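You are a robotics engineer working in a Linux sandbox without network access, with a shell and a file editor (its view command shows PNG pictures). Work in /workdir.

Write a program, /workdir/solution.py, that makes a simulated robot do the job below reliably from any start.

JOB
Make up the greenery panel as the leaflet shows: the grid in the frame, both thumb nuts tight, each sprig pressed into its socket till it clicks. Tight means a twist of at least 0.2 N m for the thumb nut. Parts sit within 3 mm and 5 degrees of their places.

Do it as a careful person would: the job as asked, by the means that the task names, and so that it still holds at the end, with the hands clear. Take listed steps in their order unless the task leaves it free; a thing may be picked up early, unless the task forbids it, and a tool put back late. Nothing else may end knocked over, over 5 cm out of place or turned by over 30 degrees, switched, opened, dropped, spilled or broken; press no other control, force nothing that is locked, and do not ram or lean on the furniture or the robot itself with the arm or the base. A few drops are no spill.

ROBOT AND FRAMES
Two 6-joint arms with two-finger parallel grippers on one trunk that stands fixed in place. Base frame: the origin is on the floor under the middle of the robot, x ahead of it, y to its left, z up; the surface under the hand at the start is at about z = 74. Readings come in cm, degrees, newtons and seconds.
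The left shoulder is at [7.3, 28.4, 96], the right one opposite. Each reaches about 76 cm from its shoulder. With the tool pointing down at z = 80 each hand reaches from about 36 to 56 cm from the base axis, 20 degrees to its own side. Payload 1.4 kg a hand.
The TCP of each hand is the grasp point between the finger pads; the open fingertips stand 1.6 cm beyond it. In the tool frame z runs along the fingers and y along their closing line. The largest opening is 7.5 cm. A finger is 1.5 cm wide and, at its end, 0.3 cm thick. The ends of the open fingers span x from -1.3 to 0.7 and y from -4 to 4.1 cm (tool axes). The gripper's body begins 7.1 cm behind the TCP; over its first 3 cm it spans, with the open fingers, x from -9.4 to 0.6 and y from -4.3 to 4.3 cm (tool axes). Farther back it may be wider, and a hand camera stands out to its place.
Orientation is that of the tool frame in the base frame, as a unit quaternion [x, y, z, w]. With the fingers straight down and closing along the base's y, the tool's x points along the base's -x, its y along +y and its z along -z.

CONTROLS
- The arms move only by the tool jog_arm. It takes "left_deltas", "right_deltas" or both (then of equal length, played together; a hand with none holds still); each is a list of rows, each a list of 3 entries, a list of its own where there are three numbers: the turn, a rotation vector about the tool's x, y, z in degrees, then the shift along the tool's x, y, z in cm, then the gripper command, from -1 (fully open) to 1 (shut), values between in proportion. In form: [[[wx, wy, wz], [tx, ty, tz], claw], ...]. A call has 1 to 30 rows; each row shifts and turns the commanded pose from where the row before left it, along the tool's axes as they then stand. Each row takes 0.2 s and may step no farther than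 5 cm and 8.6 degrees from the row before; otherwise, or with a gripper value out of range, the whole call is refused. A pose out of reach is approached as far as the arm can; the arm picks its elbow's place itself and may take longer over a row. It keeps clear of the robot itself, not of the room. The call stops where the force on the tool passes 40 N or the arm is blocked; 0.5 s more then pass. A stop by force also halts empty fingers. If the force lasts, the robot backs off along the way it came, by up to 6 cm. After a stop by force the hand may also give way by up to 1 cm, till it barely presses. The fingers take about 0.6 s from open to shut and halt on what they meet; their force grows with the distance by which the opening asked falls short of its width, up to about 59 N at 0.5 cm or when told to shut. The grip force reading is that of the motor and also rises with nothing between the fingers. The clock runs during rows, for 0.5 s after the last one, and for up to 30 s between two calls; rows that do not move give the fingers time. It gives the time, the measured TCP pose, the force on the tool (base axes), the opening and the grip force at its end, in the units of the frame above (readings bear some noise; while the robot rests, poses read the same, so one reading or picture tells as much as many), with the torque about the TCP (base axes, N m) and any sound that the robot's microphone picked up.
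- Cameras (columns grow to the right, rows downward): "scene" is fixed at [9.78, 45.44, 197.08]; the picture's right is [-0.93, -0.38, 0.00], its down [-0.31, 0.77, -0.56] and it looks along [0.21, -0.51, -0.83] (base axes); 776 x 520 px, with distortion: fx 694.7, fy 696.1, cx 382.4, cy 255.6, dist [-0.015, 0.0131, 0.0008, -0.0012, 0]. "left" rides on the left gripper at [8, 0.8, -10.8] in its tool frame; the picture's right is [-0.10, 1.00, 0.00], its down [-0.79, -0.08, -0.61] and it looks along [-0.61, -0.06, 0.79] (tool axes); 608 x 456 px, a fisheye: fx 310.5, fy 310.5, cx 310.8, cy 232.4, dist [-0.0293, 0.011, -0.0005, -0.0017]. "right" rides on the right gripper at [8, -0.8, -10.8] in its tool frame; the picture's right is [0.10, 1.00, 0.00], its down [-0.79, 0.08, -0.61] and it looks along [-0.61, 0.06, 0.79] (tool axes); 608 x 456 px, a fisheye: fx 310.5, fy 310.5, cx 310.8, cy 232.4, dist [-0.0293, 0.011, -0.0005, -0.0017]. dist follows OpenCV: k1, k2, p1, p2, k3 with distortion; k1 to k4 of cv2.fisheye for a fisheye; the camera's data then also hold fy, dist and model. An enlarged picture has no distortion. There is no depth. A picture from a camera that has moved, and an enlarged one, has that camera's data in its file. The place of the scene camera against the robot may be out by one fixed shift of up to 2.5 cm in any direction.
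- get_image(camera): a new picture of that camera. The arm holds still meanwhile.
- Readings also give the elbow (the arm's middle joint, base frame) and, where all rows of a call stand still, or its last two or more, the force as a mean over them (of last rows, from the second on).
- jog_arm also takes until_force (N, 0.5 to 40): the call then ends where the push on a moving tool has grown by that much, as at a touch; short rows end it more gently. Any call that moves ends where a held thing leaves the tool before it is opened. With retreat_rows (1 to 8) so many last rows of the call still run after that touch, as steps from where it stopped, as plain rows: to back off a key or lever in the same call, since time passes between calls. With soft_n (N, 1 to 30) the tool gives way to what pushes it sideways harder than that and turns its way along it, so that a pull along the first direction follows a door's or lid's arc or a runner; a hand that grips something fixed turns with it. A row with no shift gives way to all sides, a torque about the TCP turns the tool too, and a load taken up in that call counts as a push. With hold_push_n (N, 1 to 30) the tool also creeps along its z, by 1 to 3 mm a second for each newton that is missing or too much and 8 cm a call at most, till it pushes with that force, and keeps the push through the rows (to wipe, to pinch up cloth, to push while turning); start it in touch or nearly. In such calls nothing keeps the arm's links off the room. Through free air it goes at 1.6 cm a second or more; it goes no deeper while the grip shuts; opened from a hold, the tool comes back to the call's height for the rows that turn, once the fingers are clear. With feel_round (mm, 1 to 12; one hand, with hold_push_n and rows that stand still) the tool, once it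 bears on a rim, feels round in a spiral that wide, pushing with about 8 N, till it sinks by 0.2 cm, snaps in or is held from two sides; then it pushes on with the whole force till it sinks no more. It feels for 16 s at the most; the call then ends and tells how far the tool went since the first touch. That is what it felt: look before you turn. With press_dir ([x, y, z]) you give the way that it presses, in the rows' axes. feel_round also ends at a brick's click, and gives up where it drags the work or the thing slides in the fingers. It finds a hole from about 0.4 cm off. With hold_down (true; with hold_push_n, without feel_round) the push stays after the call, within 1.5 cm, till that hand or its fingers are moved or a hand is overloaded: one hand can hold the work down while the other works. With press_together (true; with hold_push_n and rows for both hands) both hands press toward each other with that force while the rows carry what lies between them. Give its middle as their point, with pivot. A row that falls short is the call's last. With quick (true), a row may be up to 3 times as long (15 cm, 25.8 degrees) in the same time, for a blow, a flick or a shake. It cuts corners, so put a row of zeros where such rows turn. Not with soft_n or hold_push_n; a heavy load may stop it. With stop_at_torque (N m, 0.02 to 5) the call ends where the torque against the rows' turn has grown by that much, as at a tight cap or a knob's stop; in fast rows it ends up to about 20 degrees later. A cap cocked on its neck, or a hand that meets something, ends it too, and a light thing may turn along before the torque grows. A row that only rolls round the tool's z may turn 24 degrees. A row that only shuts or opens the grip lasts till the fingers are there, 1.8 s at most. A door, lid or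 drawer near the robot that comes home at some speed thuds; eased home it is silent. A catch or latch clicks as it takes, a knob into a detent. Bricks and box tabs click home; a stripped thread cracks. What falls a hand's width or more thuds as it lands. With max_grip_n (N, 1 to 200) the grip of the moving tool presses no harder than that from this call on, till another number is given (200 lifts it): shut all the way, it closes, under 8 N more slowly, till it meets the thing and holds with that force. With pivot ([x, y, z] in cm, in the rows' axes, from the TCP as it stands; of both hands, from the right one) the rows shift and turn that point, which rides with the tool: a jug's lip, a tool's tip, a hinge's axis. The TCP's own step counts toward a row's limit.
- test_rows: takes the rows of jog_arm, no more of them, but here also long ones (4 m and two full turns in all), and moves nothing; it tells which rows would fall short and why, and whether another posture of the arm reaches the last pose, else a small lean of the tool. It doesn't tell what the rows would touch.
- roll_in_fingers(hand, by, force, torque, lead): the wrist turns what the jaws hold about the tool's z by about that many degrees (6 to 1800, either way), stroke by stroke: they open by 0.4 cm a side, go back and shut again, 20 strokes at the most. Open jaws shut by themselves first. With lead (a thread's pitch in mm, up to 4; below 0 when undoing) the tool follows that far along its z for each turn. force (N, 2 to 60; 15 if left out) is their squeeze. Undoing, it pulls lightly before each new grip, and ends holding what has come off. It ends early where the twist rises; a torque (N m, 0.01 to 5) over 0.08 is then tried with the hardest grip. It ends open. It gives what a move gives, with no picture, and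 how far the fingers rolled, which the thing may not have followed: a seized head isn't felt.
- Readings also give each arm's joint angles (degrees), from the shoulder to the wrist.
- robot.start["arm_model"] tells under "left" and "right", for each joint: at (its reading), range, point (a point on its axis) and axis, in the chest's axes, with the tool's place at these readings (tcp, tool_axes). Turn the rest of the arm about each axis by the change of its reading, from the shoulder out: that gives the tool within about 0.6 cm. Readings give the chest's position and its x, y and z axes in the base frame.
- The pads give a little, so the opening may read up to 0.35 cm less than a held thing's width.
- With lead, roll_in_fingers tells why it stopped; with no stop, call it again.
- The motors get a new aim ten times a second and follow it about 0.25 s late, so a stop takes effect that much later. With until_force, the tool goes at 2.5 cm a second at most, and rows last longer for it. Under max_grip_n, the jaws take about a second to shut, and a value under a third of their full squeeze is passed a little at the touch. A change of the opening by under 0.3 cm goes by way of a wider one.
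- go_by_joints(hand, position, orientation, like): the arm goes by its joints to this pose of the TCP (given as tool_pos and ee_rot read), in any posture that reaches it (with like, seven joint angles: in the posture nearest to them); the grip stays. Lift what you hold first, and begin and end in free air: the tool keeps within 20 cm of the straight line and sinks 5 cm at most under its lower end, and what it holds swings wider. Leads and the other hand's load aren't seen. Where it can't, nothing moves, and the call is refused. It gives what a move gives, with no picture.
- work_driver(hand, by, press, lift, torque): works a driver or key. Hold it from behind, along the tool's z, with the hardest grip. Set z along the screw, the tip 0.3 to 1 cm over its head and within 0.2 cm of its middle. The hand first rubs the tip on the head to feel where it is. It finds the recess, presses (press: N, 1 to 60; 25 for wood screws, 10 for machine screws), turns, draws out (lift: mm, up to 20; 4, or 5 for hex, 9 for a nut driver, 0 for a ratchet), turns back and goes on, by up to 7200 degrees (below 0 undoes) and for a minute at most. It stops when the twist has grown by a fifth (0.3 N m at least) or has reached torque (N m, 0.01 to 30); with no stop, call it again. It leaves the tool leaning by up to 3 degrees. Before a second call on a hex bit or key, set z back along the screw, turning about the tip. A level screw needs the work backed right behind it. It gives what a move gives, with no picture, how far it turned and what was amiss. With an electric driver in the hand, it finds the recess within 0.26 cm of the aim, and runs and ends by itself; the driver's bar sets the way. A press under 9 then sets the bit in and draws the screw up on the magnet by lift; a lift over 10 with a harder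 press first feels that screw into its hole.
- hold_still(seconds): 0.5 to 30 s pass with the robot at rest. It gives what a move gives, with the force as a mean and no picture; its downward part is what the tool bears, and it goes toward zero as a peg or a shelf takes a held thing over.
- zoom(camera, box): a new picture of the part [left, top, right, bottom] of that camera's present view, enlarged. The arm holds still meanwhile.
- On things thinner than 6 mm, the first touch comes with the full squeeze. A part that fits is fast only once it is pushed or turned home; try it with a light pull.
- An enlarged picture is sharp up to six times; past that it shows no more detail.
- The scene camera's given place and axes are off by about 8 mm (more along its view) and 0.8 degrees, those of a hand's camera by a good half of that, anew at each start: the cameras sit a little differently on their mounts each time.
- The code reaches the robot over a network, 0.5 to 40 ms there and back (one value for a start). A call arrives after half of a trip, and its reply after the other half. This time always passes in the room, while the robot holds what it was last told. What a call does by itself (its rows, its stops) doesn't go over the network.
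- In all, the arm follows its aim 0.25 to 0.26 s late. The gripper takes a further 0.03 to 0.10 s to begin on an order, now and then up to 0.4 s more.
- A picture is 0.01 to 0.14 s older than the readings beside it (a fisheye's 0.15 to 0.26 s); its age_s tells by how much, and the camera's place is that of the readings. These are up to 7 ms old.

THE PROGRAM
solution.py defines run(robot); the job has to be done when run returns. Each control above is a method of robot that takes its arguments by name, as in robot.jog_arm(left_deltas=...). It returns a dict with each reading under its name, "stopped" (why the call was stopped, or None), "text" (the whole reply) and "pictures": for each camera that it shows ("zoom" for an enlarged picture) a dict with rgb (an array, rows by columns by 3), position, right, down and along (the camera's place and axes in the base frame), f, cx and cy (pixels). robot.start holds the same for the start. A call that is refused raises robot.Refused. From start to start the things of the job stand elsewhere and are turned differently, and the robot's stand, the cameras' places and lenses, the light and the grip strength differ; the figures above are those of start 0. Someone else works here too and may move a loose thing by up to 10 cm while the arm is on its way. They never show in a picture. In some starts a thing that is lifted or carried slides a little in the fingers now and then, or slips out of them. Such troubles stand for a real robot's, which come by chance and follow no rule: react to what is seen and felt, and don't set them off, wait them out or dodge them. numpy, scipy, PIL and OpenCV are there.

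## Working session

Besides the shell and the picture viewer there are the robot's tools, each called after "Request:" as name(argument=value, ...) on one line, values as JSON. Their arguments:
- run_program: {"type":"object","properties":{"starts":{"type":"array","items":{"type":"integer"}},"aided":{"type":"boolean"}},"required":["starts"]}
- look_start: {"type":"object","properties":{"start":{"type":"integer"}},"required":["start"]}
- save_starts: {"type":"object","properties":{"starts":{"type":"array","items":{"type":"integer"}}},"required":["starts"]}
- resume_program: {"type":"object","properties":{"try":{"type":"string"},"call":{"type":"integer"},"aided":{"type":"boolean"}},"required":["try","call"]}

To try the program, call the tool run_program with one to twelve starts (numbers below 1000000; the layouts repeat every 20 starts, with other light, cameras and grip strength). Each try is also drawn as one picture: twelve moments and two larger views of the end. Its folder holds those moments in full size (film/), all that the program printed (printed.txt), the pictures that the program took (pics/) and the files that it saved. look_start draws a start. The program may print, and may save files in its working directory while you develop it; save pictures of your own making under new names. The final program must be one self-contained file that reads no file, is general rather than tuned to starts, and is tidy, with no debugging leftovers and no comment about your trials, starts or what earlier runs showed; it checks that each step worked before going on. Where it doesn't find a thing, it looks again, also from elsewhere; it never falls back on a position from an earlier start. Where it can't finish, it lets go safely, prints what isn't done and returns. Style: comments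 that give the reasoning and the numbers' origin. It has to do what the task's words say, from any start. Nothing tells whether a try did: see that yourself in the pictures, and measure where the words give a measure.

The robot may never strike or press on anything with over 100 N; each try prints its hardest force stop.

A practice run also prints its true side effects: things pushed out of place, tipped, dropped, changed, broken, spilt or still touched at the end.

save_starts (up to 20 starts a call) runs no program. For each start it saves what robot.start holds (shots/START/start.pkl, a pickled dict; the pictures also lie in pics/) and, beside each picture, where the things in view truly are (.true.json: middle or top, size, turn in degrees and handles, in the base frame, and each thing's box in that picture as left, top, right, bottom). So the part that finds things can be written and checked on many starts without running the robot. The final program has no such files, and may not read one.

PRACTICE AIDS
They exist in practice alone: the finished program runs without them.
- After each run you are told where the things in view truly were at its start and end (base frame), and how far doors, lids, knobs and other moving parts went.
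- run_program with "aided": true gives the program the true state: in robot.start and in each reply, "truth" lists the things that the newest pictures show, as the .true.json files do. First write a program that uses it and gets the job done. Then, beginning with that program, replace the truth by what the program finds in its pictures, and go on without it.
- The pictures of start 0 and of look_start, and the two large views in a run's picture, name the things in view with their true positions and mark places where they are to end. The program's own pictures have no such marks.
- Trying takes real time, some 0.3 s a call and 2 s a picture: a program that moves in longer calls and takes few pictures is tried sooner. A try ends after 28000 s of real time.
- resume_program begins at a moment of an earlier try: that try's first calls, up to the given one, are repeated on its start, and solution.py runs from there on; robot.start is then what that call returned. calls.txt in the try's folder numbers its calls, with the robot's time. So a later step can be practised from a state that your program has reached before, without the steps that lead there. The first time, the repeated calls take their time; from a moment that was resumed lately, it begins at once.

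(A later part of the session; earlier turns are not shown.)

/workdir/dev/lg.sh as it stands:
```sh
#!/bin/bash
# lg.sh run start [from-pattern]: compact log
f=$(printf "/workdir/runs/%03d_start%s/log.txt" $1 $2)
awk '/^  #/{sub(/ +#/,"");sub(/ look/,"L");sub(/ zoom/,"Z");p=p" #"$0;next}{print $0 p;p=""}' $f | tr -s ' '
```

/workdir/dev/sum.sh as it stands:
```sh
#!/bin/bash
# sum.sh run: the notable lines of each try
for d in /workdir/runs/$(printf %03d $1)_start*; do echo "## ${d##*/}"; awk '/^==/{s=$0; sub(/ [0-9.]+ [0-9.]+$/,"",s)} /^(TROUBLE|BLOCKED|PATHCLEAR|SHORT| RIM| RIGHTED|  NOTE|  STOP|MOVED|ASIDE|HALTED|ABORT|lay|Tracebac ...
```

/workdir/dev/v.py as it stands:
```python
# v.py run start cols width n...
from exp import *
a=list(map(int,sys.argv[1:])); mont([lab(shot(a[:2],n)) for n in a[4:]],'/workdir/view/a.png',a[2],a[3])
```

```bash
cd /workdir; dev/sum.sh 46; dev/lg.sh 46 154 | sed -n '/== yellow sprig 4/,$p' | grep -v "^ inhand\|^study\|^stem" | cut -c1-190 | head -120
```

```text
## 046_start150
## 046_start151
== thumb nut 2: RIM
== boxwood sprig 2: MOVED
== boxwood sprig 3: lay
## 046_start152
## 046_start153
== yellow sprig 2: MOVED HALTED <TROUBLE the yellow sprig does not click> lay
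== yellow sprig 2: MOVED lay
## 046_start154
== thumb nut 2: RIM
== yellow sprig 4: < RIGHTED False> <TROUBLE a yellow sprig slipped out of the fingers>
== yellow sprig 4: MOVED <FELT [-2.24 -0.06 2.21] [-0.2, -1.2, 0.1] True> <FELT [-2.11 0.04 2.24] [-3.7, -0.3, 5.2] True> <TROUBLE a yellow sprig could not be gripped>
== yellow sprig 4: < NOTE 801 heard: pop> < NOTE 804 heard: pop> <SHORT [42.29 -5.23 82.15] [40.44 -5.37 83.3 ] [ 22.73 23.74 133.22 -23. 69.59 62.76] [ 22.29 27.85 132.9 -29.77 70.13 57.> < RIGHTED False> < RIGHTED False> <TROUBLE the yellow sprig does not click> lay
== yellow sprig 4: <SECURED False True> MOVED <FELT [-0.9 0.72 1.37] [-2.0, 1.3, 3.1] True> <BLOCKED [ 1.47 -0.61 1. ] [-3.2, -5.8, 8.7]> lay <TROUBLE the white sprig does not click> lay <ABORT>
## 046_start155
## 046_start156
== white sprig 1: lay
## 046_start157
## 046_start158
== thumb nut 2: RIM
== yellow sprig 3: < RIGHTED True>
## 046_start159
== yellow sprig 2: lay MOVED HALTED HALTED lay
== boxwood sprig 4: RIM <BLOCKED [0.84 0.65 1.43] [-1.3, -1.4, 1.2]> < RIGHTED False> <TROUBLE a boxwood sprig slipped out of the fingers>
== boxwood sprig 4: MOVED < NOTE 1156 heard: pop> <SHORT [43.03 3.66 82.01] [42.84 2.58 83.17] [ 49.98 41.57 89.73 28.3 129.29 8.96] [ 49.77 43.94 90.79 26.74 133.82 4.> < RIGHTED False> <TROUBLE the boxwood sprig does not click> lay
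== boxwood sprig 4: lay <PATHCLEAR 1287 -0.16> < NOTE 1288 left hand out of reach, approached as far as the arm can: row 12 (row 12: joint 4 at its end (1 is at the shoulder); s> <SHORT [31.15 63.15 78.67] [44.66 33.52 97.61] [-9.26 38.05 55.08 86.57 79.13 -2.09] [-68.98 46.76 94.55 38.17 33.43 -70.89]> <SHORT [31.15 63.15 78.67] [31.59 61.84 81.14] [-70.41 44.32 95.17 41.87 26.67 -70.98] [-68.98 46.76 94.55 38.17 33.43 -70.> <TROUBLE the left hand did not get to its place> lay <SHORT [22.44 64.82 78.67] [22.67 65.11 79.51] [-81.7 28.02 131.71 -17.56 41.23 -30.45] [-81.12 30.08 132.23 -17.91 42.65 -27.> <SHORT [22.44 64.82 78.67] [22.45 65.77 79.48] [-81.75 28.2 131.35 -18.67 42.97 -28.05] [-81.12 30.08 132.23 -17.91 42.65 -27.> < NOTE 1299 heard: pop> lay <SHORT [30.44 64.82 78.67] [31.56 65.19 81.22] [-68.99 30.8 128.96 -31.01 45.87 -11.86] [-68.01 33.25 129.13 -27.38 51.18 -13.> <FELT [ 0.25 -0.35 2.21] [-1.3, 1.4, 2.9] True> < NOTE 1313 heard: pop>
== boxwood sprig 4: MOVED < STOP 1371 stopped in row 4 (left hand): the force on the tool passed its limit at 41 N (the readings are from after the stop); t> < NOTE 1372 heard: pop> HALTED < NOTE 1373 left hand out of reach, approached as far as the arm can: row 1 (row 1: the arm can't take that pose from this posture> <BLOCKED [0.48 1.84 1.02] [-4.4, 1.9, 13.4]> < NOTE 1406 heard: pop> <BLOCKED [0.28 0.77 1.15] [-8.9, -6.2, 28.3]> < STOP 1454 stopped in row 6 (left hand): the force on the tool passed its limit at 47 N (the readings are from after the stop); t> <BLOCKED [-0.42 0.02 4.16] [1.2, -1.2, 5.9]> < STOP 1477 stopped in row 7 (left hand): the force on the tool passed its limit at 43 N (the readings are from after the stop); t> <BLOCKED [-0.12 -0.17 4.81] [-2.8, -0.9, 9.8]> < STOP 1492 stopped in row 7 (left hand):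 the force on the tool passed its limit at 49 N (the readings are from after the stop); t> <BLOCKED [-0.08 0.09 4.91] [-0.8, -0.1, 6.6]> <BLOCKED [-1.25 0.94 1.89] [-0.4, 0.0, 24.2]> <BLOCKED [-0.76 0.31 1.54] [-2.0, 3.7, 20.6]> <TROUBLE a white sprig could not be gripped>
== boxwood sprig 4: < NOTE 1540 heard: pop> <PATHCLEAR 1541 0.69> < NOTE 1542 left hand out of reach, approached as far as the arm can: row 18 (row 18: joint 4 at its end (1 is at the shoulder); s> <SHORT [40.03 15.15 86.84] [48.68 39.32 98.53] [-15.95 44.33 41.12 87.64 88.61 37.21] [16.95 27.41 96.2 56.39 90. 76.95]> < STOP 1606 stopped in row 7 (left hand): the force on the tool passed its limit at 45 N (the readings are from after the stop); t> <BLOCKED [ 0.26 -0.33 2.79] [0.1, 2.4, 4.5]> <BLOCKED [-0.62 -0.59 1.75] [-15.8, 2.6, 29.8]> <BLOCKED [0.84 0.93 1.35] [-1.9, -2.2, 13.6]> <ABORT>
== yellow sprig 4 378.1 862.5
located yellow sprig [ 72.99 -34.13 78.21] [0. 0. 1.] 0.71
plan 2.51 right [ 0.79 -0. 0.62]
take 0.62 [-0.04 -0.03 -0.05] #524Z
take 0.54 [ 0.05 -0.11 0. ] #529Z
gap 4.21 [0.13 0.07 0.26]
 socket 72 0.91 [0.14 0.04 0. ]
 sunk [ 0.05 -0.02 -0.88] [4.9, 0.4, 0.9]
 press [ 0.22 -0.05 -0.13] [ 0.49 -0.7 -0.03] 51 [-4.3, -3.3, 19.5] False 10
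 RIGHTED False
TROUBLE a yellow sprig slipped out of the fingers
== yellow sprig 4 378.1 927.5
perch 0.5 [ 0.12 0.03 0.13 -0.06 -0.14 -0. ] #582L #585L #588L #591L
MOVED [41.59 -5.22 77.85] [46.09 -5.22 76.55] #594L #595Z #598L #599Z
plan 28.38 right [ 0.47 -0.71 0.53]
located yellow sprig [46.51 -4.9 77.53] [0. 0. 1.] 0.57
plan 26.74 right [0.24 0.71 0.66]
take 0.26 [ 0.11 -0.02 0. ] #636Z
located yellow sprig [46.6 -4.87 77.24] [-0.31 0.95 0.03] 0.43
plan 25.36 left [-0.65 0.26 0.72]
located yellow sprig [46.62 -4.89 76.99] [-0.37 0.93 0.03] 0.56
plan 25.28 left [-0.65 0.26 0.72]
take 0.44 [0.06 0.02 0.03] #675Z
FELT [-2.24 -0.06 2.21] [-0.2, -1.2, 0.1] True
located yellow sprig [46.57 -4.8 77.12] [-0.17 0.98 -0.1 ] 0.47
plan 32.27 right [ 0.97 -0.26 -0. ]
located yellow sprig [46.65 -4.91 77.45] [0. 0. 1.] 0.55
plan 26.22 right [ 0.57 -0.26 0.78]
take 0.27 [-0.06 -0. 0.02] #719Z
located yellow sprig [46.67 -4.81 77.36] [ 0.86 -0.08 0.5 ] 0.53
plan 36.34 right [0.22 0.71 0.67]
take 0.33 [-0.08 -0.16 -0.06] #740Z
located yellow sprig [46.56 -4.82 77.33] [0. 0. 1.] 0.57
plan 34.69 right [0.22 0.71 0.67]
take 0.38 [-0.14 -0.15 -0.1 ] #761Z
FELT [-2.11 0.04 2.24] [-3.7, -0.3, 5.2] True
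TROUBLE a yellow sprig could not be gripped
== yellow sprig 4 1128.3 1235.3
perch 0.47 [ 0.69 0.03 -0.1 0.06 -0.07 -0.03] #768L #771L #774L #777L
located yellow sprig [46.65 -4.85 77.42] [ 0.85 -0.09 0.52] 0.54
plan 36.7 right [ 0.22 -0.71 0.67]
take 0.59 [ 0.13 -0.02 0.01] #797Z
FELT [0.12 0.06 0.14] [1.9, 1.7, -0.3] False
take 0.65 [-0.2 0.07 -0.01] #799Z
FELT [ 0.03 0.01 -0.18] [3.9, 1.0, -1.1] False
 NOTE 801 heard: pop
gap 3.92 [-0.09 -0.41 0.99]
 NOTE 804 heard: pop
SHORT [42.29 -5.23 82.15] [40.44 -5.37 83.3 ] [ 22.73 23.74 133.22 -23. 69.59 62.76] [ 22.29 27.85 132.9 -29.77 70.13 57.94]
 socket 12 0.12 [0.16 0.12 0.01]
 sunk [ 0.09 0.07 -0.87] [-1.0, 0.4, 6.9]
 press [ 0.19 0.18 -0.12] [-0.74 -0.02 -0.02] 17 [-4.9, -4.8, 21.7] False 20
 RIGHTED False
 press [ 0.16 -0.01 -0.14] [-0.58 -0.36 0.19] 17 [-6.6, -3.8, 21.8] False 18
 socket 7 0.07 [ 0.02 -0.06 0. ]
 sunk [ 0.1 0.11 -0.88] [-0.2, -1.1, 7.4]
 press [ 0.11 0.01 -0.09] [-0.86 0.42 0.08] 18 [-6.3, -4.5, 21.3] False 19
 RIGHTED False
 press [-0.06 -0.01 -0.06] [-0.94 0.17 0.03] 18 [-5.8, -6.1, 22.0] False 13
TROUBLE the yellow sprig does not click
lay 10.97 [30.39 14.2 76.33] [-0.42 -0.73 0.54]
FELT [-0.01 0.04 -0.07] [0.6, 0.9, 0.3] False
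== yellow sprig 4 1128.3 1434.3
perch 0.19 [ 1.75 2.48 -1.48 -0.5 1.16 0.27] #952L #955L #958L #961L
MISSING white sprig [48.61 -7.89 79.29]
perch 0.51 [ 2.55 -1.73 0.61 -0.16 0.07 0.96] #967L #970L #973L #976L
SECURE yellow sprig [48.58 -1.31 79.48] 0.26
take 0.11 [-0.03 0.02 -0. ] #980Z
SECURED False True
perch 0.46 [ 2.58 -1.7 0.02 -0.04 0.02 0.93] #984L #987L #990L #993L
MOVED [48.61 -7.89 79.29] [46.11 -9.89 77.85] #996L #997Z #1000L #1001Z
plan 6.43 right [ 0.45 -0.26 0.85]
located white sprig [46.25 -9.48 77.85] [ 0.33 -0.94 -0.04] 0.67
plan 11.36 right [ 0.87 0.5 -0. ]
take 0.7 [ 0.08 -0.05 0.05] #1022Z
take 0.57 [-0.17 0.14 -0.18] #1026Z
FELT [ 0.57 -0.05 0.41] [-5.8, -7.7, 21.1] False
located white sprig [45.77 -9.85 77.49] [ 0.23 -0.97 -0. ] 0.81
plan 15.47 right [-0.79 0.5 -0.35]
take 0.76 [ 0.08 -0.14 0.02] #1051Z
FELT [-0.9 0.72 1.37] [-2.0, 1.3, 3.1] True
located white sprig [45.75 -9.92 77.54] [ 0.21 -0.98 -0.01] 0.73
plan 17.25 right [0.85 0.5 0.18]
take 0.61 [ 0.03 -0.04 0.03] #1075Z
BLOCKED [ 1.47 -0.61 1. ] [-3.2, -5.8, 8.7]
located white sprig [ 47.19 -10.14 79.61] [0. 0. 1.] 0.21
plan 0.81 right [ 0.47 -0. 0.88]
located white sprig [46.6 -8.65 77.45] [ 0.23 -0.97 -0.06] 0.55
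plan 11.68 right [-1. -0. 0.]
take 0.62 [ 0.05 -0.02 -0. ] #1117Z
FELT [ 0.17 -0.02 0.11] [-3.0, -1.4, 2.1] False
take 0.57 [ 0.01 -0.07 -0.02] #1119Z
FELT [0.17 0.14 0.02] [2.1, 1.7, 1.4] False
gap 4.1 [-0.2 -0.05 0.14]
 OTHER 8 0.73 6.78
lay 12.05 [ 30.56 -10.18 76.33] [ 0.15 -0.83 0.54]
FELT [ 0.06 -0.07 0.14] [-2.0, -2.3, 1.6] False
located white sprig [ 30.76 -10.31 76.36] [ 0.21 -0.81 0.54] 0.59
plan 0.15 right [ 0.47 -0. 0.88]
take 0.9 [0.04 0.07 0.01] #1159Z
take 0.93 [0.06 0.06 0.01] #1162Z
gap 4.18 [-0.33 0.09 0.3 ]
 socket 2 0.02 [ 0.01 0.01 -0. ]
 sunk [ 0.05 0.03 -0.98] [-3.0, -1.8, 0.6]
 press [-0.03 -0. -0.65] [ 0.17 -0.06 -0.16] 27 [-0.2, -0.6, 1.1] False 6
 socket 3 0.03 [-0.07 -0.08 0. ]
 sunk [ 0.01 -0.11 -0.9 ] [-0.5, -0.3, 0.5]
 press [ 0.06 0.11 -0.68] [ 0.38 -0.06 -0.21] 26 [-3.9, -1.9, 1.2] False 6
TROUBLE the white sprig does not click
lay 11.52 [29.44 -7.82 76.33] [-0.15 0.83 0.54]
FELT [ 0.12 -0.04 -0.06] [-0.6, -0.1, -0.1] False
ABORT
```

```bash
cd /workdir; dev/lg.sh 46 154 | sed -n '/== yellow sprig 4/,/TROUBLE/p' | head -30| cut -c1-190; grep -E "^ ?(53[0-9]|5[4-7][0-9]) " runs/046_start154/trace.txt | cut -c1-150;  dev/lg.sh 46 159 | sed -n '/== boxwood sprig 4/,/TROUBLE/p' | head -34| cut -c1-190
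```

```text
== yellow sprig 4 378.1 862.5
stem 0.9 0.9 [0. 0. 1.] #515L #516Z #519L #520Z
located yellow sprig [ 72.99 -34.13 78.21] [0. 0. 1.] 0.71
plan 2.51 right [ 0.79 -0. 0.62]
take 0.62 [-0.04 -0.03 -0.05] #524Z
take 0.54 [ 0.05 -0.11 0. ] #529Z
gap 4.21 [0.13 0.07 0.26]
 inhand 31 0.58 [0. 0. 0. 0.1 0. 0.09] #537Z
 inhand 44 0.98 [-0.35 -0.65 0.47 0.05 -0. 0.05]
 inhand 23 0.42 [ 0. 0. 0. -0.01 0. 0. ] #540Z
 inhand 33 0.73 [-0.04 -0.3 0.03 0. -0.01 0.02]
 socket 72 0.91 [0.14 0.04 0. ]
 sunk [ 0.05 -0.02 -0.88] [4.9, 0.4, 0.9]
 press [ 0.22 -0.05 -0.13] [ 0.49 -0.7 -0.03] 51 [-4.3, -3.3, 19.5] False 10
 RIGHTED False
TROUBLE a yellow sprig slipped out of the fingers
== yellow sprig 4 378.1 927.5
perch 0.5 [ 0.12 0.03 0.13 -0.06 -0.14 -0. ] #582L #585L #588L #591L
study 0.45 [ 0.2 0.04 0.22 -0.16 0.07 -0.02]
study 0.52 [-0.43 0.38 -0.34 -0.21 -0.12 -0.18]
study 0.51 [ 0.14 -0.04 0.19 0.16 0. 0.02]
study 0.63 [ 0.12 0.03 -0.05 0.02 0.03 0.06]
MOVED [41.59 -5.22 77.85] [46.09 -5.22 76.55] #594L #595Z #598L #599Z
plan 28.38 right [ 0.47 -0.71 0.53]
study 0.56 [-0.1 -0.2 0.17 0.16 -0.01 -0.03] #606L #609L #613L #616L
study 0.6 [-0. 0.12 0.15 0.17 0.03 -0.02]
study 0.64 [-0.09 -0.17 -0.21 -0.02 -0.01 -0.03]
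study 0.56 [ 0.08 -0.06 0.16 0.04 -0.03 0.01]
stem -0.25 0.25 [ 0.83 -0.07 0.56] #619L #620Z #623L #624Z
stem -0.75 0.23 [-0.07 0.97 -0.24] #627L #628Z #631L #632Z
530 885.1 r 1 [0.13 0.11 0.08] [-0.12 -0.09 -0.03] -> [73.09, -34.54, 78.53] [-2.7, 0.9, 0.5] [0.0, 0.01, -0.06] 5.62 False False
531 885.9 r 1 [0.04 0.35 0.13] [ 0.17 -0.01  0.02] -> [73.01, -34.54, 78.51] [0.9, 0.3, 0.2] [-0.01, 0.06, -0.03] 5.62 False False
532 886.6 r 1 [0.01 0.17 0.05] [ 0.12 -0.02  0.05] -> [72.83, -34.56, 78.29] [6.4, -0.6, -2.0] [-0.03, 0.07, -0.04] 5.62 False False
533 887.3 r 1 [ 0.03 -0.    0.04] [-0.07 -0.02  0.06] -> [72.85, -34.56, 78.29] [-3.7, 1.2, -0.3] [0.01, 0.0, -0.04] 5.62 False False
534 888.0 r 1 [0.1 0.  0. ] [-0.07 -0.02  0.05] -> [73.15, -34.58, 78.66] [-4.1, 1.3, 1.0] [0.02, 0.0, -0.01] 5.62 False False
535 889.4 r 2 [0. 0. 0.] [0. 0. 0.] -> [73.26, -34.59, 78.64] [1.5, 0.7, 2.3] [-0.02, 0.04, -0.05] 4.21 False False
536 890.9 r 5 [0. 0. 0.] [-2.38 -0.01 -1.82] -> [73.18, -34.61, 81.05] [0.8, -0.7, -1.9] [-0.02, -0.02, 0.03] 4.21 False False
538 897.0 r 27 [7.54 0.66 6.7 ] [ 17.38  31.79 -19.94] -> [42.93, -4.06, 82.24] [-0.4, 0.3, 1.3] [0.01, 0.04, -0.03] 4.18 False False
539 897.7 r 1 [0. 0. 0.] [0. 0. 0.] -> [42.88, -4.1, 82.19] [0.6, 0.0, 0.7] [-0.02, 0.04, 0.06] 4.18 False False
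541 898.7 r 2 [-0.1   0.24  0.12] [0.33 0.   0.63] -> [43.24, -4.25, 81.63] [-1.9, -2.0, 0.3] [0.01, -0.04, 0.01] 4.18 False False
542 899.4 r 1 [-0.17  0.06 -0.31] [0.08 0.11 0.  ] -> [43.13, -4.16, 81.59] [0.4, -1.1, 0.4] [-0.01, -0.03, 0.01] 4.18 False False
543 900.4 r 1 [-0.02 -0.01 -0.17] [0.11 0.05 0.12] -> [43.25, -4.18, 81.46] [0.8, 0.4, 0.3] [-0.05, 0.05, -0.07] 4.18 False False
544 901.1 r 1 [ 0.04 -0.01 -0.05] [0.15 0.06 0.06] -> [43.18, -4.07, 81.23] [-1.8, -1.2, 1.4] [-0.04, 0.01, -0.04] 4.18 False False
545 901.8 r 1 [ 0.   -0.1   0.04] [ 0.13 -0.01  0.09] -> [43.19, -4.02, 81.21] [0.7, 0.3, 1.9] [-0.05, 0.07, 0.02] 4.18 False False
546 902.6 r 1 [ 0.16 -0.01  0.05] [ 0.14 -0.04  0.09] -> [43.32, -3.94, 81.22] [-1.3, -1.0, 1.0] [0.01, -0.05, 0.02] 4.18 False False
547 903.4 r 1 [-0.03  0.3  -0.02] [ 0.18 -0.09  0.03] -> [43.27, -3.92, 81.18] [-0.2, 0.0, 3.2] [0.03, 0.06, 0.03] 4.18 False False
548 904.1 r 1 [ 0.03  0.45 -0.05] [ 0.17 -0.1   0.05] -> [43.4, -4.01, 81.07] [-0.2, -2.2, 1.5] [0.02, -0.06, 0.02] 4.18 False False
549 904.8 r 1 [-0.1   0.51 -0.14] [ 0.21 -0.04 -0.01] -> [43.43, -4.01, 81.06] [0.2, -1.3, 2.4] [-0.01, -0.08, -0.04] 4.18 False False
550 905.5 r 1 [-0.13  0.45 -0.2 ] [ 0.22 -0.04 -0.03] -> [43.36, -3.97, 81.03] [2.2, 0.1, 0.9] [-0.04, -0.1, 0.01] 4.18 False False
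551 906.3 r 1 [-0.03  0.51 -0.32] [ 0.2  -0.07  0.01] -> [43.38, -3.99, 80.9] [1.6, 0.7, 0.8] [0.02, -0.13, -0.04] 4.18 False False
552 907.0 r 1 [ 0.09  0.27 -0.23] [ 0.21 -0.06 -0.  ] -> [43.32, -3.95, 80.85] [1.8, 0.0, 0.7] [-0.01, -0.12, -0.04] 4.18 False False
553 907.7 r 1 [ 0.09  0.21 -0.23] [ 0.18 -0.08  0.02] -> [43.3, -3.99, 80.74] [3.2, 0.4, 1.0] [0.0, -0.14, 0.01] 4.18 False False
554 908.5 r 1 [ 0.19  0.3  -0.35] [ 0.17 -0.06  0.04] -> [43.31, -4.0, 80.6] [0.9, -0.8, 1.4] [0.07, -0.16, 0.01] 4.18 False False
555 909.2 r 1 [ 0.06  0.14 -0.14] [ 0.18 -0.05  0.03] -> [43.28, -4.0, 80.61] [4.6, 1.0, 1.0] [0.04, -0.12, 0.04] 4.18 False False
556 909.9 r 1 [ 0.06  0.15 -0.14] [ 0.15 -0.05  0.07] -> [43.31, -4.03, 80.52] [1.6, -0.5, 1.1] [-0.01, -0.2, 0.03] 4.18 False False
557 910.6 r 1 [ 0.13  0.05 -0.17] [ 0.18 -0.03  0.03] -> [43.29, -4.05, 80.51] [3.9, 0.2, 0.3] [0.04, -0.12, 0.01] 4.18 False False
558 911.4 r 1 [ 0.13  0.15 -0.17] [ 0.16 -0.02  0.05] -> [43.23, -4.07, 80.34] [2.9, 0.4, 1.3] [0.04, -0.16, -0.04] 4.18 False False
559 912.1 r 1 [-0.09  0.21 -0.14] [ 0.15 -0.01  0.06] -> [43.23, -4.1, 80.23] [4.2, -0.1, 1.3] [0.02, -0.15, -0.04] 4.18 False False
560 912.8 r 1 [ 0.    0.21 -0.11] [0.14 0.01 0.08] -> [43.21, -4.1, 80.1] [4.9, 0.4, 0.9] [-0.01, -0.2, -0.01] 4.18 False False
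561 913.6 r 1 [ 0.05  0.27 -0.07] [0.09 0.01 0.14] -> [43.26, -4.1, 79.85] [0.9, -1.9, 5.2] [0.04, -0.09, 0.02] 4.18 False False
562 914.3 r 1 [-0.04 -0.01  0.05] [0.13 0.01 0.09] -> [43.26, -4.09, 79.84] [0.5, -1.8, 5.3] [0.04, -0.06, 0.0] 4.18 False False
563 915.0 r 1 [-0.04 -0.01  0.05] [0.13 0.   0.09] -> [43.26, -4.1, 79.79] [-3.1, -2.0, 10.2] [-0.05, 0.04, 0.0] 4.18 False False
564 915.8 r 1 [-0.11  0.14  0.24] [0.13 0.01 0.09] -> [43.26, -4.11, 79.77] [-2.1, -1.2, 11.8] [-0.02, 0.06, 0.01] 4.18 False False
565 916.5 r 1 [-0.17  0.21  0.27] [0.13 0.02 0.09] -> [43.4, -4.27, 79.7] [-5.8, -2.0, 15.2] [-0.05, 0.11, -0.08] 4.18 False False
566 917.2 r 1 [-0.48  0.45  0.11] [ 0.22  0.11 -0.02] -> [43.41, -4.25, 79.71] [-3.8, -1.4, 13.4] [-0.12, 0.07, -0.05] 4.18 False False
567 917.9 r 1 [-0.41  0.42  0.08] [0.2 0.1 0. ] -> [43.39, -4.2, 79.69] [-4.6, -3.9, 17.5] [-0.13, 0.11, 0.02] 4.18 False False
568 918.7 r 1 [-0.35  0.51  0.05] [0.2  0.05 0.  ] -> [43.43, -4.22, 79.68] [-3.9, -1.8, 15.8] [-0.09, 0.05, -0.03] 4.18 False False
569 919.4 r 1 [-0.35  0.51  0.05] [ 0.21  0.08 -0.01] -> [43.38, -4.12, 79.65] [-3.4, -2.9, 17.5] [-0.15, 0.12, -0.03] 4.18 False False
570 920.1 r 1 [-0.23  0.57 -0.01] [0.18 0.02 0.02] -> [43.46, -4.14, 79.64] [-4.3, -3.3, 19.5] [-0.14, 0.12, 0.0] 4.18 False False
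571 922.0 r 7 [ 2.1  -2.81 -0.77] [-1.27 -0.39 -0.17] -> [43.43, -4.06, 79.87] [3.2, 0.8, 4.4] [-0.02, -0.07, -0.02] 4.18 False False
572 923.0 r 1 [0. 0. 0.] [0. 0. 0.] -> [42.14, -4.65, 78.78] [0.1, -0.3, 0.4] [0.02, -0.04, 0.0] 4.79 False False
573 925.1 r 2 [0. 0. 0.] [0. 0. 0.] -> [41.85, -4.76, 78.46] [0.3, 0.3, 0.9] [0.01, 0.01, 0.01] 0.0 False False
574 926.2 r 1 [0. 0. 0.] [0. 0. 0.] -> [41.86, -4.76, 78.49] [0.3, 0.7, 0.6] [-0.01, 0.0, 0.01] 5.65 False False
575 927.5 r 4 [-0.01 -0.    0.01] [-3.39  0.14 -3.02] -> [41.98, -4.42, 82.74] [0.1, 0.3, -0.7] [0.04, -0.01, -0.01] 5.65 False False
576 929.4 l 1 [0. 0. 0.] [0. 0. 0.] -> [24.47, 43.66, 96.01] [0.2, 0.3, -0.2] [0.0, 0.02, -0.05] 7.49 False False
577 935.0 r 25 [17.25 51.25 44.83] [  0.29 -47.33  -7.54] -> [24.44, -42.76, 96.11] [1.4, -1.4, -0.2] [-0.01, 0.02, 0.0] 5.65 False False
578 935.7 r 1 [0. 0. 0.] [0. 0. 0.] -> [24.43, -42.76, 96.11] [1.8, -0.5, 1.2] [-0.08, 0.04, 0.0] 5.65 False False
579 942.2 l 30 [ 14.81 -30.24  34.07] [ 17.7  -58.39 -10.07] -> [34.6, -11.96, 93.8] [0.0, -0.8, 0.7] [-0.04, 0.03, 0.01] 7.49 False False
== boxwood sprig 4 1326.0 1411.9
stem 1.05 1.05 [0. 0. 1.] #949L #950Z #953L #954Z
located boxwood sprig [72.9 -1.58 77.92] [0. 0. 1.] 0.89
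plan 14.02 right [0.57 0.71 0.42]
take 0.84 [ 0.21 -0.29 -0.14] #958Z
take 0.87 [-0.01 -0.03 -0.07] #962Z
FELT [-0.12 -0.02 -0.32] [1.3, -0.2, -0.2] False
gap 3.86 [-0.11 -0.22 0.98]
 inhand 56 0.88 [ 0. 0. 0. -0.26 -0. -0.21] #966Z
 inhand 36 0.9 [ 2.21 -0.72 1.88 -0.18 -0.05 -0.05]
 inhand 53 0.83 [ 0. 0. 0. 0.11 -0. 0.07] #969Z
 inhand 32 0.82 [ 0.99 -0.48 1.75 -0.09 -0.01 -0.03]
 socket 67 0.68 [-0.1 0.38 0.03]
 sunk [ 0.07 0.13 -0.14] [1.9, 1.0, 6.9]
 felt [-0.23 -0.65 -0.12] [-2.5, -1.8, 8.6]
 RIM -0.14
 inhand 52 0.84 [ 0. 0. 0. 0.08 -0. 0.04] #996Z
 inhand 21 0.57 [-0.38 -0.16 1.39 -0.08 -0.01 -0.04]
 socket 72 0.73 [0.12 0.08 0. ]
BLOCKED [0.84 0.65 1.43] [-1.3, -1.4, 1.2]
 sunk [0.13 0.13 0.07] [0.2, 0.8, 1.7]
 felt [-0.32 0.19 -0.98] [-0.2, -1.1, -0.3]
 press [-0. -0.02 -0.57] [ 0.52 -0.31 -0.1 ] 46 [-3.1, -2.6, 7.0] False 13
 inhand 54 0.84 [ 0. 0. 0. 0.07 -0. 0.04] #1040Z
 inhand 34 0.92 [-0.35 0.02 0.17 -0.06 -0. -0.03]
 socket 78 0.8 [-0.1 0.18 0.01]
 sunk [ 0.17 0.14 -0.14] [-2.4, -1.2, 8.3]
 felt [-0.41 0.15 -0.88] [-0.6, -0.2, 0.2]
 press [ 0.08 0.12 -0.19] [ 0.44 -0.29 -0.52] 46 [1.1, 1.3, 7.5] False 22
 RIGHTED False
TROUBLE a boxwood sprig slipped out of the fingers
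== boxwood sprig 4 1326.0 1559.1
perch 0.41 [ 0.52 0.52 -0.25 0.13 -0.01 -0.08] #1096L #1099L #1102L #1105L
study 0.58 [-1.27 -0.54 0.1 0.07 -0.29 -0.41]
```

```bash
cd /workdir/dev; python3 v.py 46 154 4 400 537 540 582 595 && cp ../view/a.png ../view/b.png;  python3 v.py 46 159 4 400 962 969 996 1040; grep -h "RIGHTED" -B1 -A1 ../runs/0[34]*/log.txt | grep -v "^--" | cut -c1-120 | tail -120
```

```text
 press [-0.03  0.06 -0.11] [-0.08 -0.87  0.14] 37 [-6.7, -4.0, 21.6] False 8
 RIGHTED True
 press [-0.03 -0.02 -0.13] [ 0.1  -0.45 -0.14] 37 [-0.7, -2.0, 4.4] True 0
 press [-0.04  0.03 -0.12] [0.03 0.02 0.1 ] 18 [-3.7, -1.8, 23.4] False 6
 RIGHTED False
 press [-0.02  0.04 -0.45] [-0.15  0.07  0.06] 18 [-3.0, -0.7, 6.8] True 1
 press [-0.04 -0.09 -0.07] [ 0.02  0.05 -0.12] 17 [-4.9, -0.8, 24.8] False 6
 RIGHTED False
 press [-0.02  0.05 -0.38] [0.11 0.04 0.06] 17 [-1.8, 0.5, 3.1] True 2
 press [-0.07 -0.02 -0.17] [0.01 0.07 0.05] 19 [-2.9, -0.7, 19.8] False 6
 RIGHTED False
 press [-0.09  0.06 -0.17] [ 0.11 -0.03 -0.1 ] 19 [-4.7, -1.8, 12.2] True 1
 press [-0.05 -0.01 -0.17] [ 0.02  0.26 -0.12] 17 [-4.0, -0.2, 22.6] False 8
 RIGHTED False
 press [-0.03  0.16 -0.06] [ 0.14  0.03 -0.19] 17 [1.1, -1.1, 13.7] True 1
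 press [ 0.02  0.07 -0.24] [-0.48 -0.17  0.06] 20 [-3.8, -4.1, 20.9] False 8
 RIGHTED False
 press [-0.07  0.03 -0.17] [ 0.19 -0.3   1.29] 20 [-3.6, -4.1, 7.8] True 1
 press [-0.08  0.03 -0.14] [-0.19  0.14  0.32] 18 [-3.5, -1.6, 24.1] False 6
 RIGHTED False
 press [-0.01 -0.04 -0.1 ] [-0.29  0.14  0.13] 18 [-2.3, -2.0, 11.5] True 1
 press [-0.03 -0.02 -0.14] [ 0.23  0.13 -0.43] 17 [-5.6, 0.2, 24.2] False 6
 RIGHTED False
 press [-0.05 -0.11 -0.11] [ 0.07 -0.11  0.09] 17 [-2.3, 3.3, 14.5] True 1
 press [-0.02 -0.04 -0.34] [-0.06 -0.11  0.01] 19 [-5.8, 0.0, 19.7] False 9
 RIGHTED False
 press [-0.03 -0.15 -0.22] [ 0.06 -0.01  0.42] 19 [-1.5, 0.6, 5.6] True 1
 press [-0.07  0.02 -0.26] [ 0.01 -0.09 -0.06] 18 [-4.0, 0.4, 22.9] False 9
 RIGHTED False
 press [-0.02 -0.11 -0.45] [ 0.01 -0.2  -0.04] 18 [-3.7, -0.3, 2.8] True 1
 press [ 0.09  0.1  -0.22] [-0.45 -1.01 -0.26] 44 [-4.7, -7.4, 20.7] False 10
 RIGHTED True
 press [-0.04  0.01 -0.28] [ 1.73 -0.82  0.88] 44 [0.7, -0.4, -0.8] True 0
 press [-0.06  0.03 -0.12] [-0.06 -0.01 -0.11] 17 [-4.7, 0.1, 21.3] False 6
 RIGHTED False
 press [-0.06 -0.02 -0.45] [-0.06 -0.11  0.  ] 17 [-2.4, 0.3, -0.1] True 1
 press [-0.04  0.03 -0.12] [-0.45 -0.3   0.48] 40 [-5.7, -10.7, 21.9] False 12
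 RIGHTED False
 press [ 0.   -0.    0.07] [-0.61 -0.31 -0.24] 40 [-1.5, -4.1, 4.0] True 1
  NOTE 1010 right hand out of reach, approached as far as the arm can: row 1 (row 1: the arm can't take that pose from t
 RIGHTED False
TROUBLE a boxwood sprig slipped out of the fingers
 press [ 0.25  0.03 -0.34] [ 0.07 -0.72 -0.36] 51 [-0.1, -0.4, 17.2] False 22
 RIGHTED False
 press [ 0.22 -0.12 -0.56] [ 0.3  -0.52 -0.48] 51 [-3.3, 0.6, 12.9] False 13
 press [-0.04 -0.04 -0.33] [-0.05 -0.51  0.18] 39 [-8.2, -4.7, 19.3] False 7
 RIGHTED False
 press [-0.11  0.09 -0.77] [-0.27 -0.15  0.21] 39 [0.1, 1.6, 0.8] False 5
 press [-0.09  0.   -0.23] [-0.14 -0.19  0.01] 20 [-4.0, -2.8, 22.0] False 8
 RIGHTED False
 press [-0.03 -0.02 -0.12] [ 0.03 -0.01 -0.02] 20 [0.9, -0.7, 10.5] True 1
 press [-0.04 -0.02 -0.14] [ 0.07 -0.75  0.18] 51 [-16.6, 2.9, 23.0] False 10
 RIGHTED False
 press [-0.01 -0.03 -0.35] [-0.07 -0.56  0.27] 51 [-14.8, 3.7, 23.9] False 9
 press [-0.03 -0.1  -0.26] [ 0.24 -0.29 -0.07] 27 [-8.4, 0.0, 24.9] False 6
 RIGHTED False
 press [-0.06 -0.03 -0.56] [ 0.19 -0.04  0.02] 27 [-5.4, 0.5, 18.1] False 4
 press [ 0.06  0.06 -0.17] [ 0.09 -0.74 -0.28] 60 [-9.8, -5.5, 20.1] False 11
 RIGHTED False
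 press [ 0.01 -0.02 -0.55] [-0.29 -0.36 -0.43] 60 [-9.1, -0.4, 19.5] False 16
 press [ 0.22 -0.18  0.07] [ 0.04 -0.73 -0.12] 26 [-4.2, -0.2, 22.0] False 4
 RIGHTED False
 press [ 0.1  -0.12 -0.58] [-0.04 -0.59 -0.26] 26 [-4.4, 2.3, 18.5] False 4
 press [ 0.2   0.02 -0.34] [-0.12 -1.07 -0.06] 49 [-1.9, 0.0, 20.7] False 18
 RIGHTED False
TROUBLE a purple sprig slipped out of the fingers
 press [ 0.05  0.02 -0.32] [-0.22 -0.51 -0.01] 51 [-12.0, -2.7, 19.5] False 8
 RIGHTED False
 press [ 0.   -0.01 -0.57] [ 0.03 -0.08  0.13] 51 [-7.3, -2.0, 9.7] False 1
 press [-0.09 -0.16 -0.28] [-0.24 -0.88 -0.57] 52 [-6.9, 4.4, 21.1] False 11
 RIGHTED False
 press [-0.05 -0.03 -0.23] [-0.02 -0.81 -0.65] 52 [-7.6, 4.9, 17.9] False 5
 press [-0.09 -0.01 -0.27] [ 0.26  0.07 -0.2 ] 18 [-3.2, 0.2, 18.6] False 5
 RIGHTED False
 press [-0.  -0.  -0.6] [-0.03 -0.03  0.01] 18 [2.2, 0.3, 4.1] False 0
 press [ 0.    0.11 -0.27] [-0.22 -0.52 -0.1 ] 60 [-9.4, -2.1, 21.6] False 17
 RIGHTED False
 press [-0.05  0.01 -0.44] [-0.27 -0.43 -0.33] 60 [-9.3, -6.2, 21.1] False 14
 press [-0.04  0.08 -0.13] [-1.    0.17  0.55] 13 [-2.8, -5.9, 20.5] False 11
 RIGHTED False
 press [-0.02  0.06 -0.12] [-0.93  0.24  0.6 ] 13 [-5.0, -10.1, 23.3] False 8
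 press [-0.03  0.12 -0.29] [-0.87  0.13  0.37] 6 [-1.4, -7.6, 21.0] False 16
 RIGHTED False
 press [-0.02  0.07 -0.3 ] [-0.74  0.22  0.4 ] 6 [-3.1, -5.6, 24.1] False 14
 press [ 0.04 -0.13 -0.4 ] [ 0.07 -0.96 -0.13] 60 [-3.8, 0.2, 18.5] False 16
 RIGHTED False
 press [-0.03 -0.04 -0.59] [ 0.11 -0.56 -0.24] 60 [-10.0, -0.3, 17.1] False 9
 press [ 0.02 -0.04 -0.07] [-0.36 -0.08 -0.06] 25 [-9.7, -5.2, 19.5] False 5
 RIGHTED False
 press [-0.01 -0.07 -0.1 ] [-0.46 -0.22  0.15] 25 [-12.5, -8.3, 22.2] False 4
 press [-0.02  0.01 -0.01] [-0.36 -0.38  0.07] 23 [-10.3, -6.7, 20.2] False 5
 RIGHTED False
 press [-0.01 -0.06 -0.04] [-0.28 -0.2   0.03] 23 [-10.0, -5.7, 20.2] False 4
 press [ 0.11 -0.07 -0.11] [-0.   -0.34 -0.19] 60 [-4.9, 4.6, 16.2] False 22
 RIGHTED False
 press [ 0.12 -0.13 -0.56] [ 0.19 -0.54 -0.36] 60 [0.1, -0.2, 7.9] False 16
 press [-0.09 -0.   -0.35] [-0.16 -0.07  0.16] 28 [-4.5, -3.1, 20.3] False 8
 RIGHTED False
 press [-0.08  0.03 -0.36] [-0.1  -0.18  0.21] 28 [-4.9, -4.3, 21.4] False 6
 press [-0.05 -0.1  -0.3 ] [ 0.02  0.   -0.2 ] 26 [-4.9, 4.2, 23.7] False 7
 RIGHTED False
 press [-0.05 -0.04 -0.25] [0.26 0.22 0.02] 26 [-6.1, 0.7, 9.5] True 1
 press [ 0.22 -0.05 -0.13] [ 0.49 -0.7  -0.03] 51 [-4.3, -3.3, 19.5] False 10
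 RIGHTED False
TROUBLE a yellow sprig slipped out of the fingers
 press [ 0.19  0.18 -0.12] [-0.74 -0.02 -0.02] 17 [-4.9, -4.8, 21.7] False 20
 RIGHTED False
 press [ 0.16 -0.01 -0.14] [-0.58 -0.36  0.19] 17 [-6.6, -3.8, 21.8] False 18
 press [ 0.11  0.01 -0.09] [-0.86  0.42  0.08] 18 [-6.3, -4.5, 21.3] False 19
 RIGHTED False
 press [-0.06 -0.01 -0.06] [-0.94  0.17  0.03] 18 [-5.8, -6.1, 22.0] False 13
 press [-0.03  0.08 -0.24] [ 0.26 -0.17 -0.15] 21 [-6.7, -0.8, 18.7] False 7
 RIGHTED True
 press [-0.01  0.01 -0.16] [ 0.19  0.04 -0.09] 21 [-1.7, 1.0, 1.6] True 0
 press [ 0.08  0.12 -0.19] [ 0.44 -0.29 -0.52] 46 [1.1, 1.3, 7.5] False 22
 RIGHTED False
TROUBLE a boxwood sprig slipped out of the fingers
 press [ 0.15  0.1  -0.09] [-0.55 -0.17  0.02] 24 [1.7, 0.2, 22.2] False 18
 RIGHTED False
 press [ 0.1   0.17 -0.76] [ 2.4   0.01 -1.08] 24 [0.3, -1.7, 5.1] False 0
```

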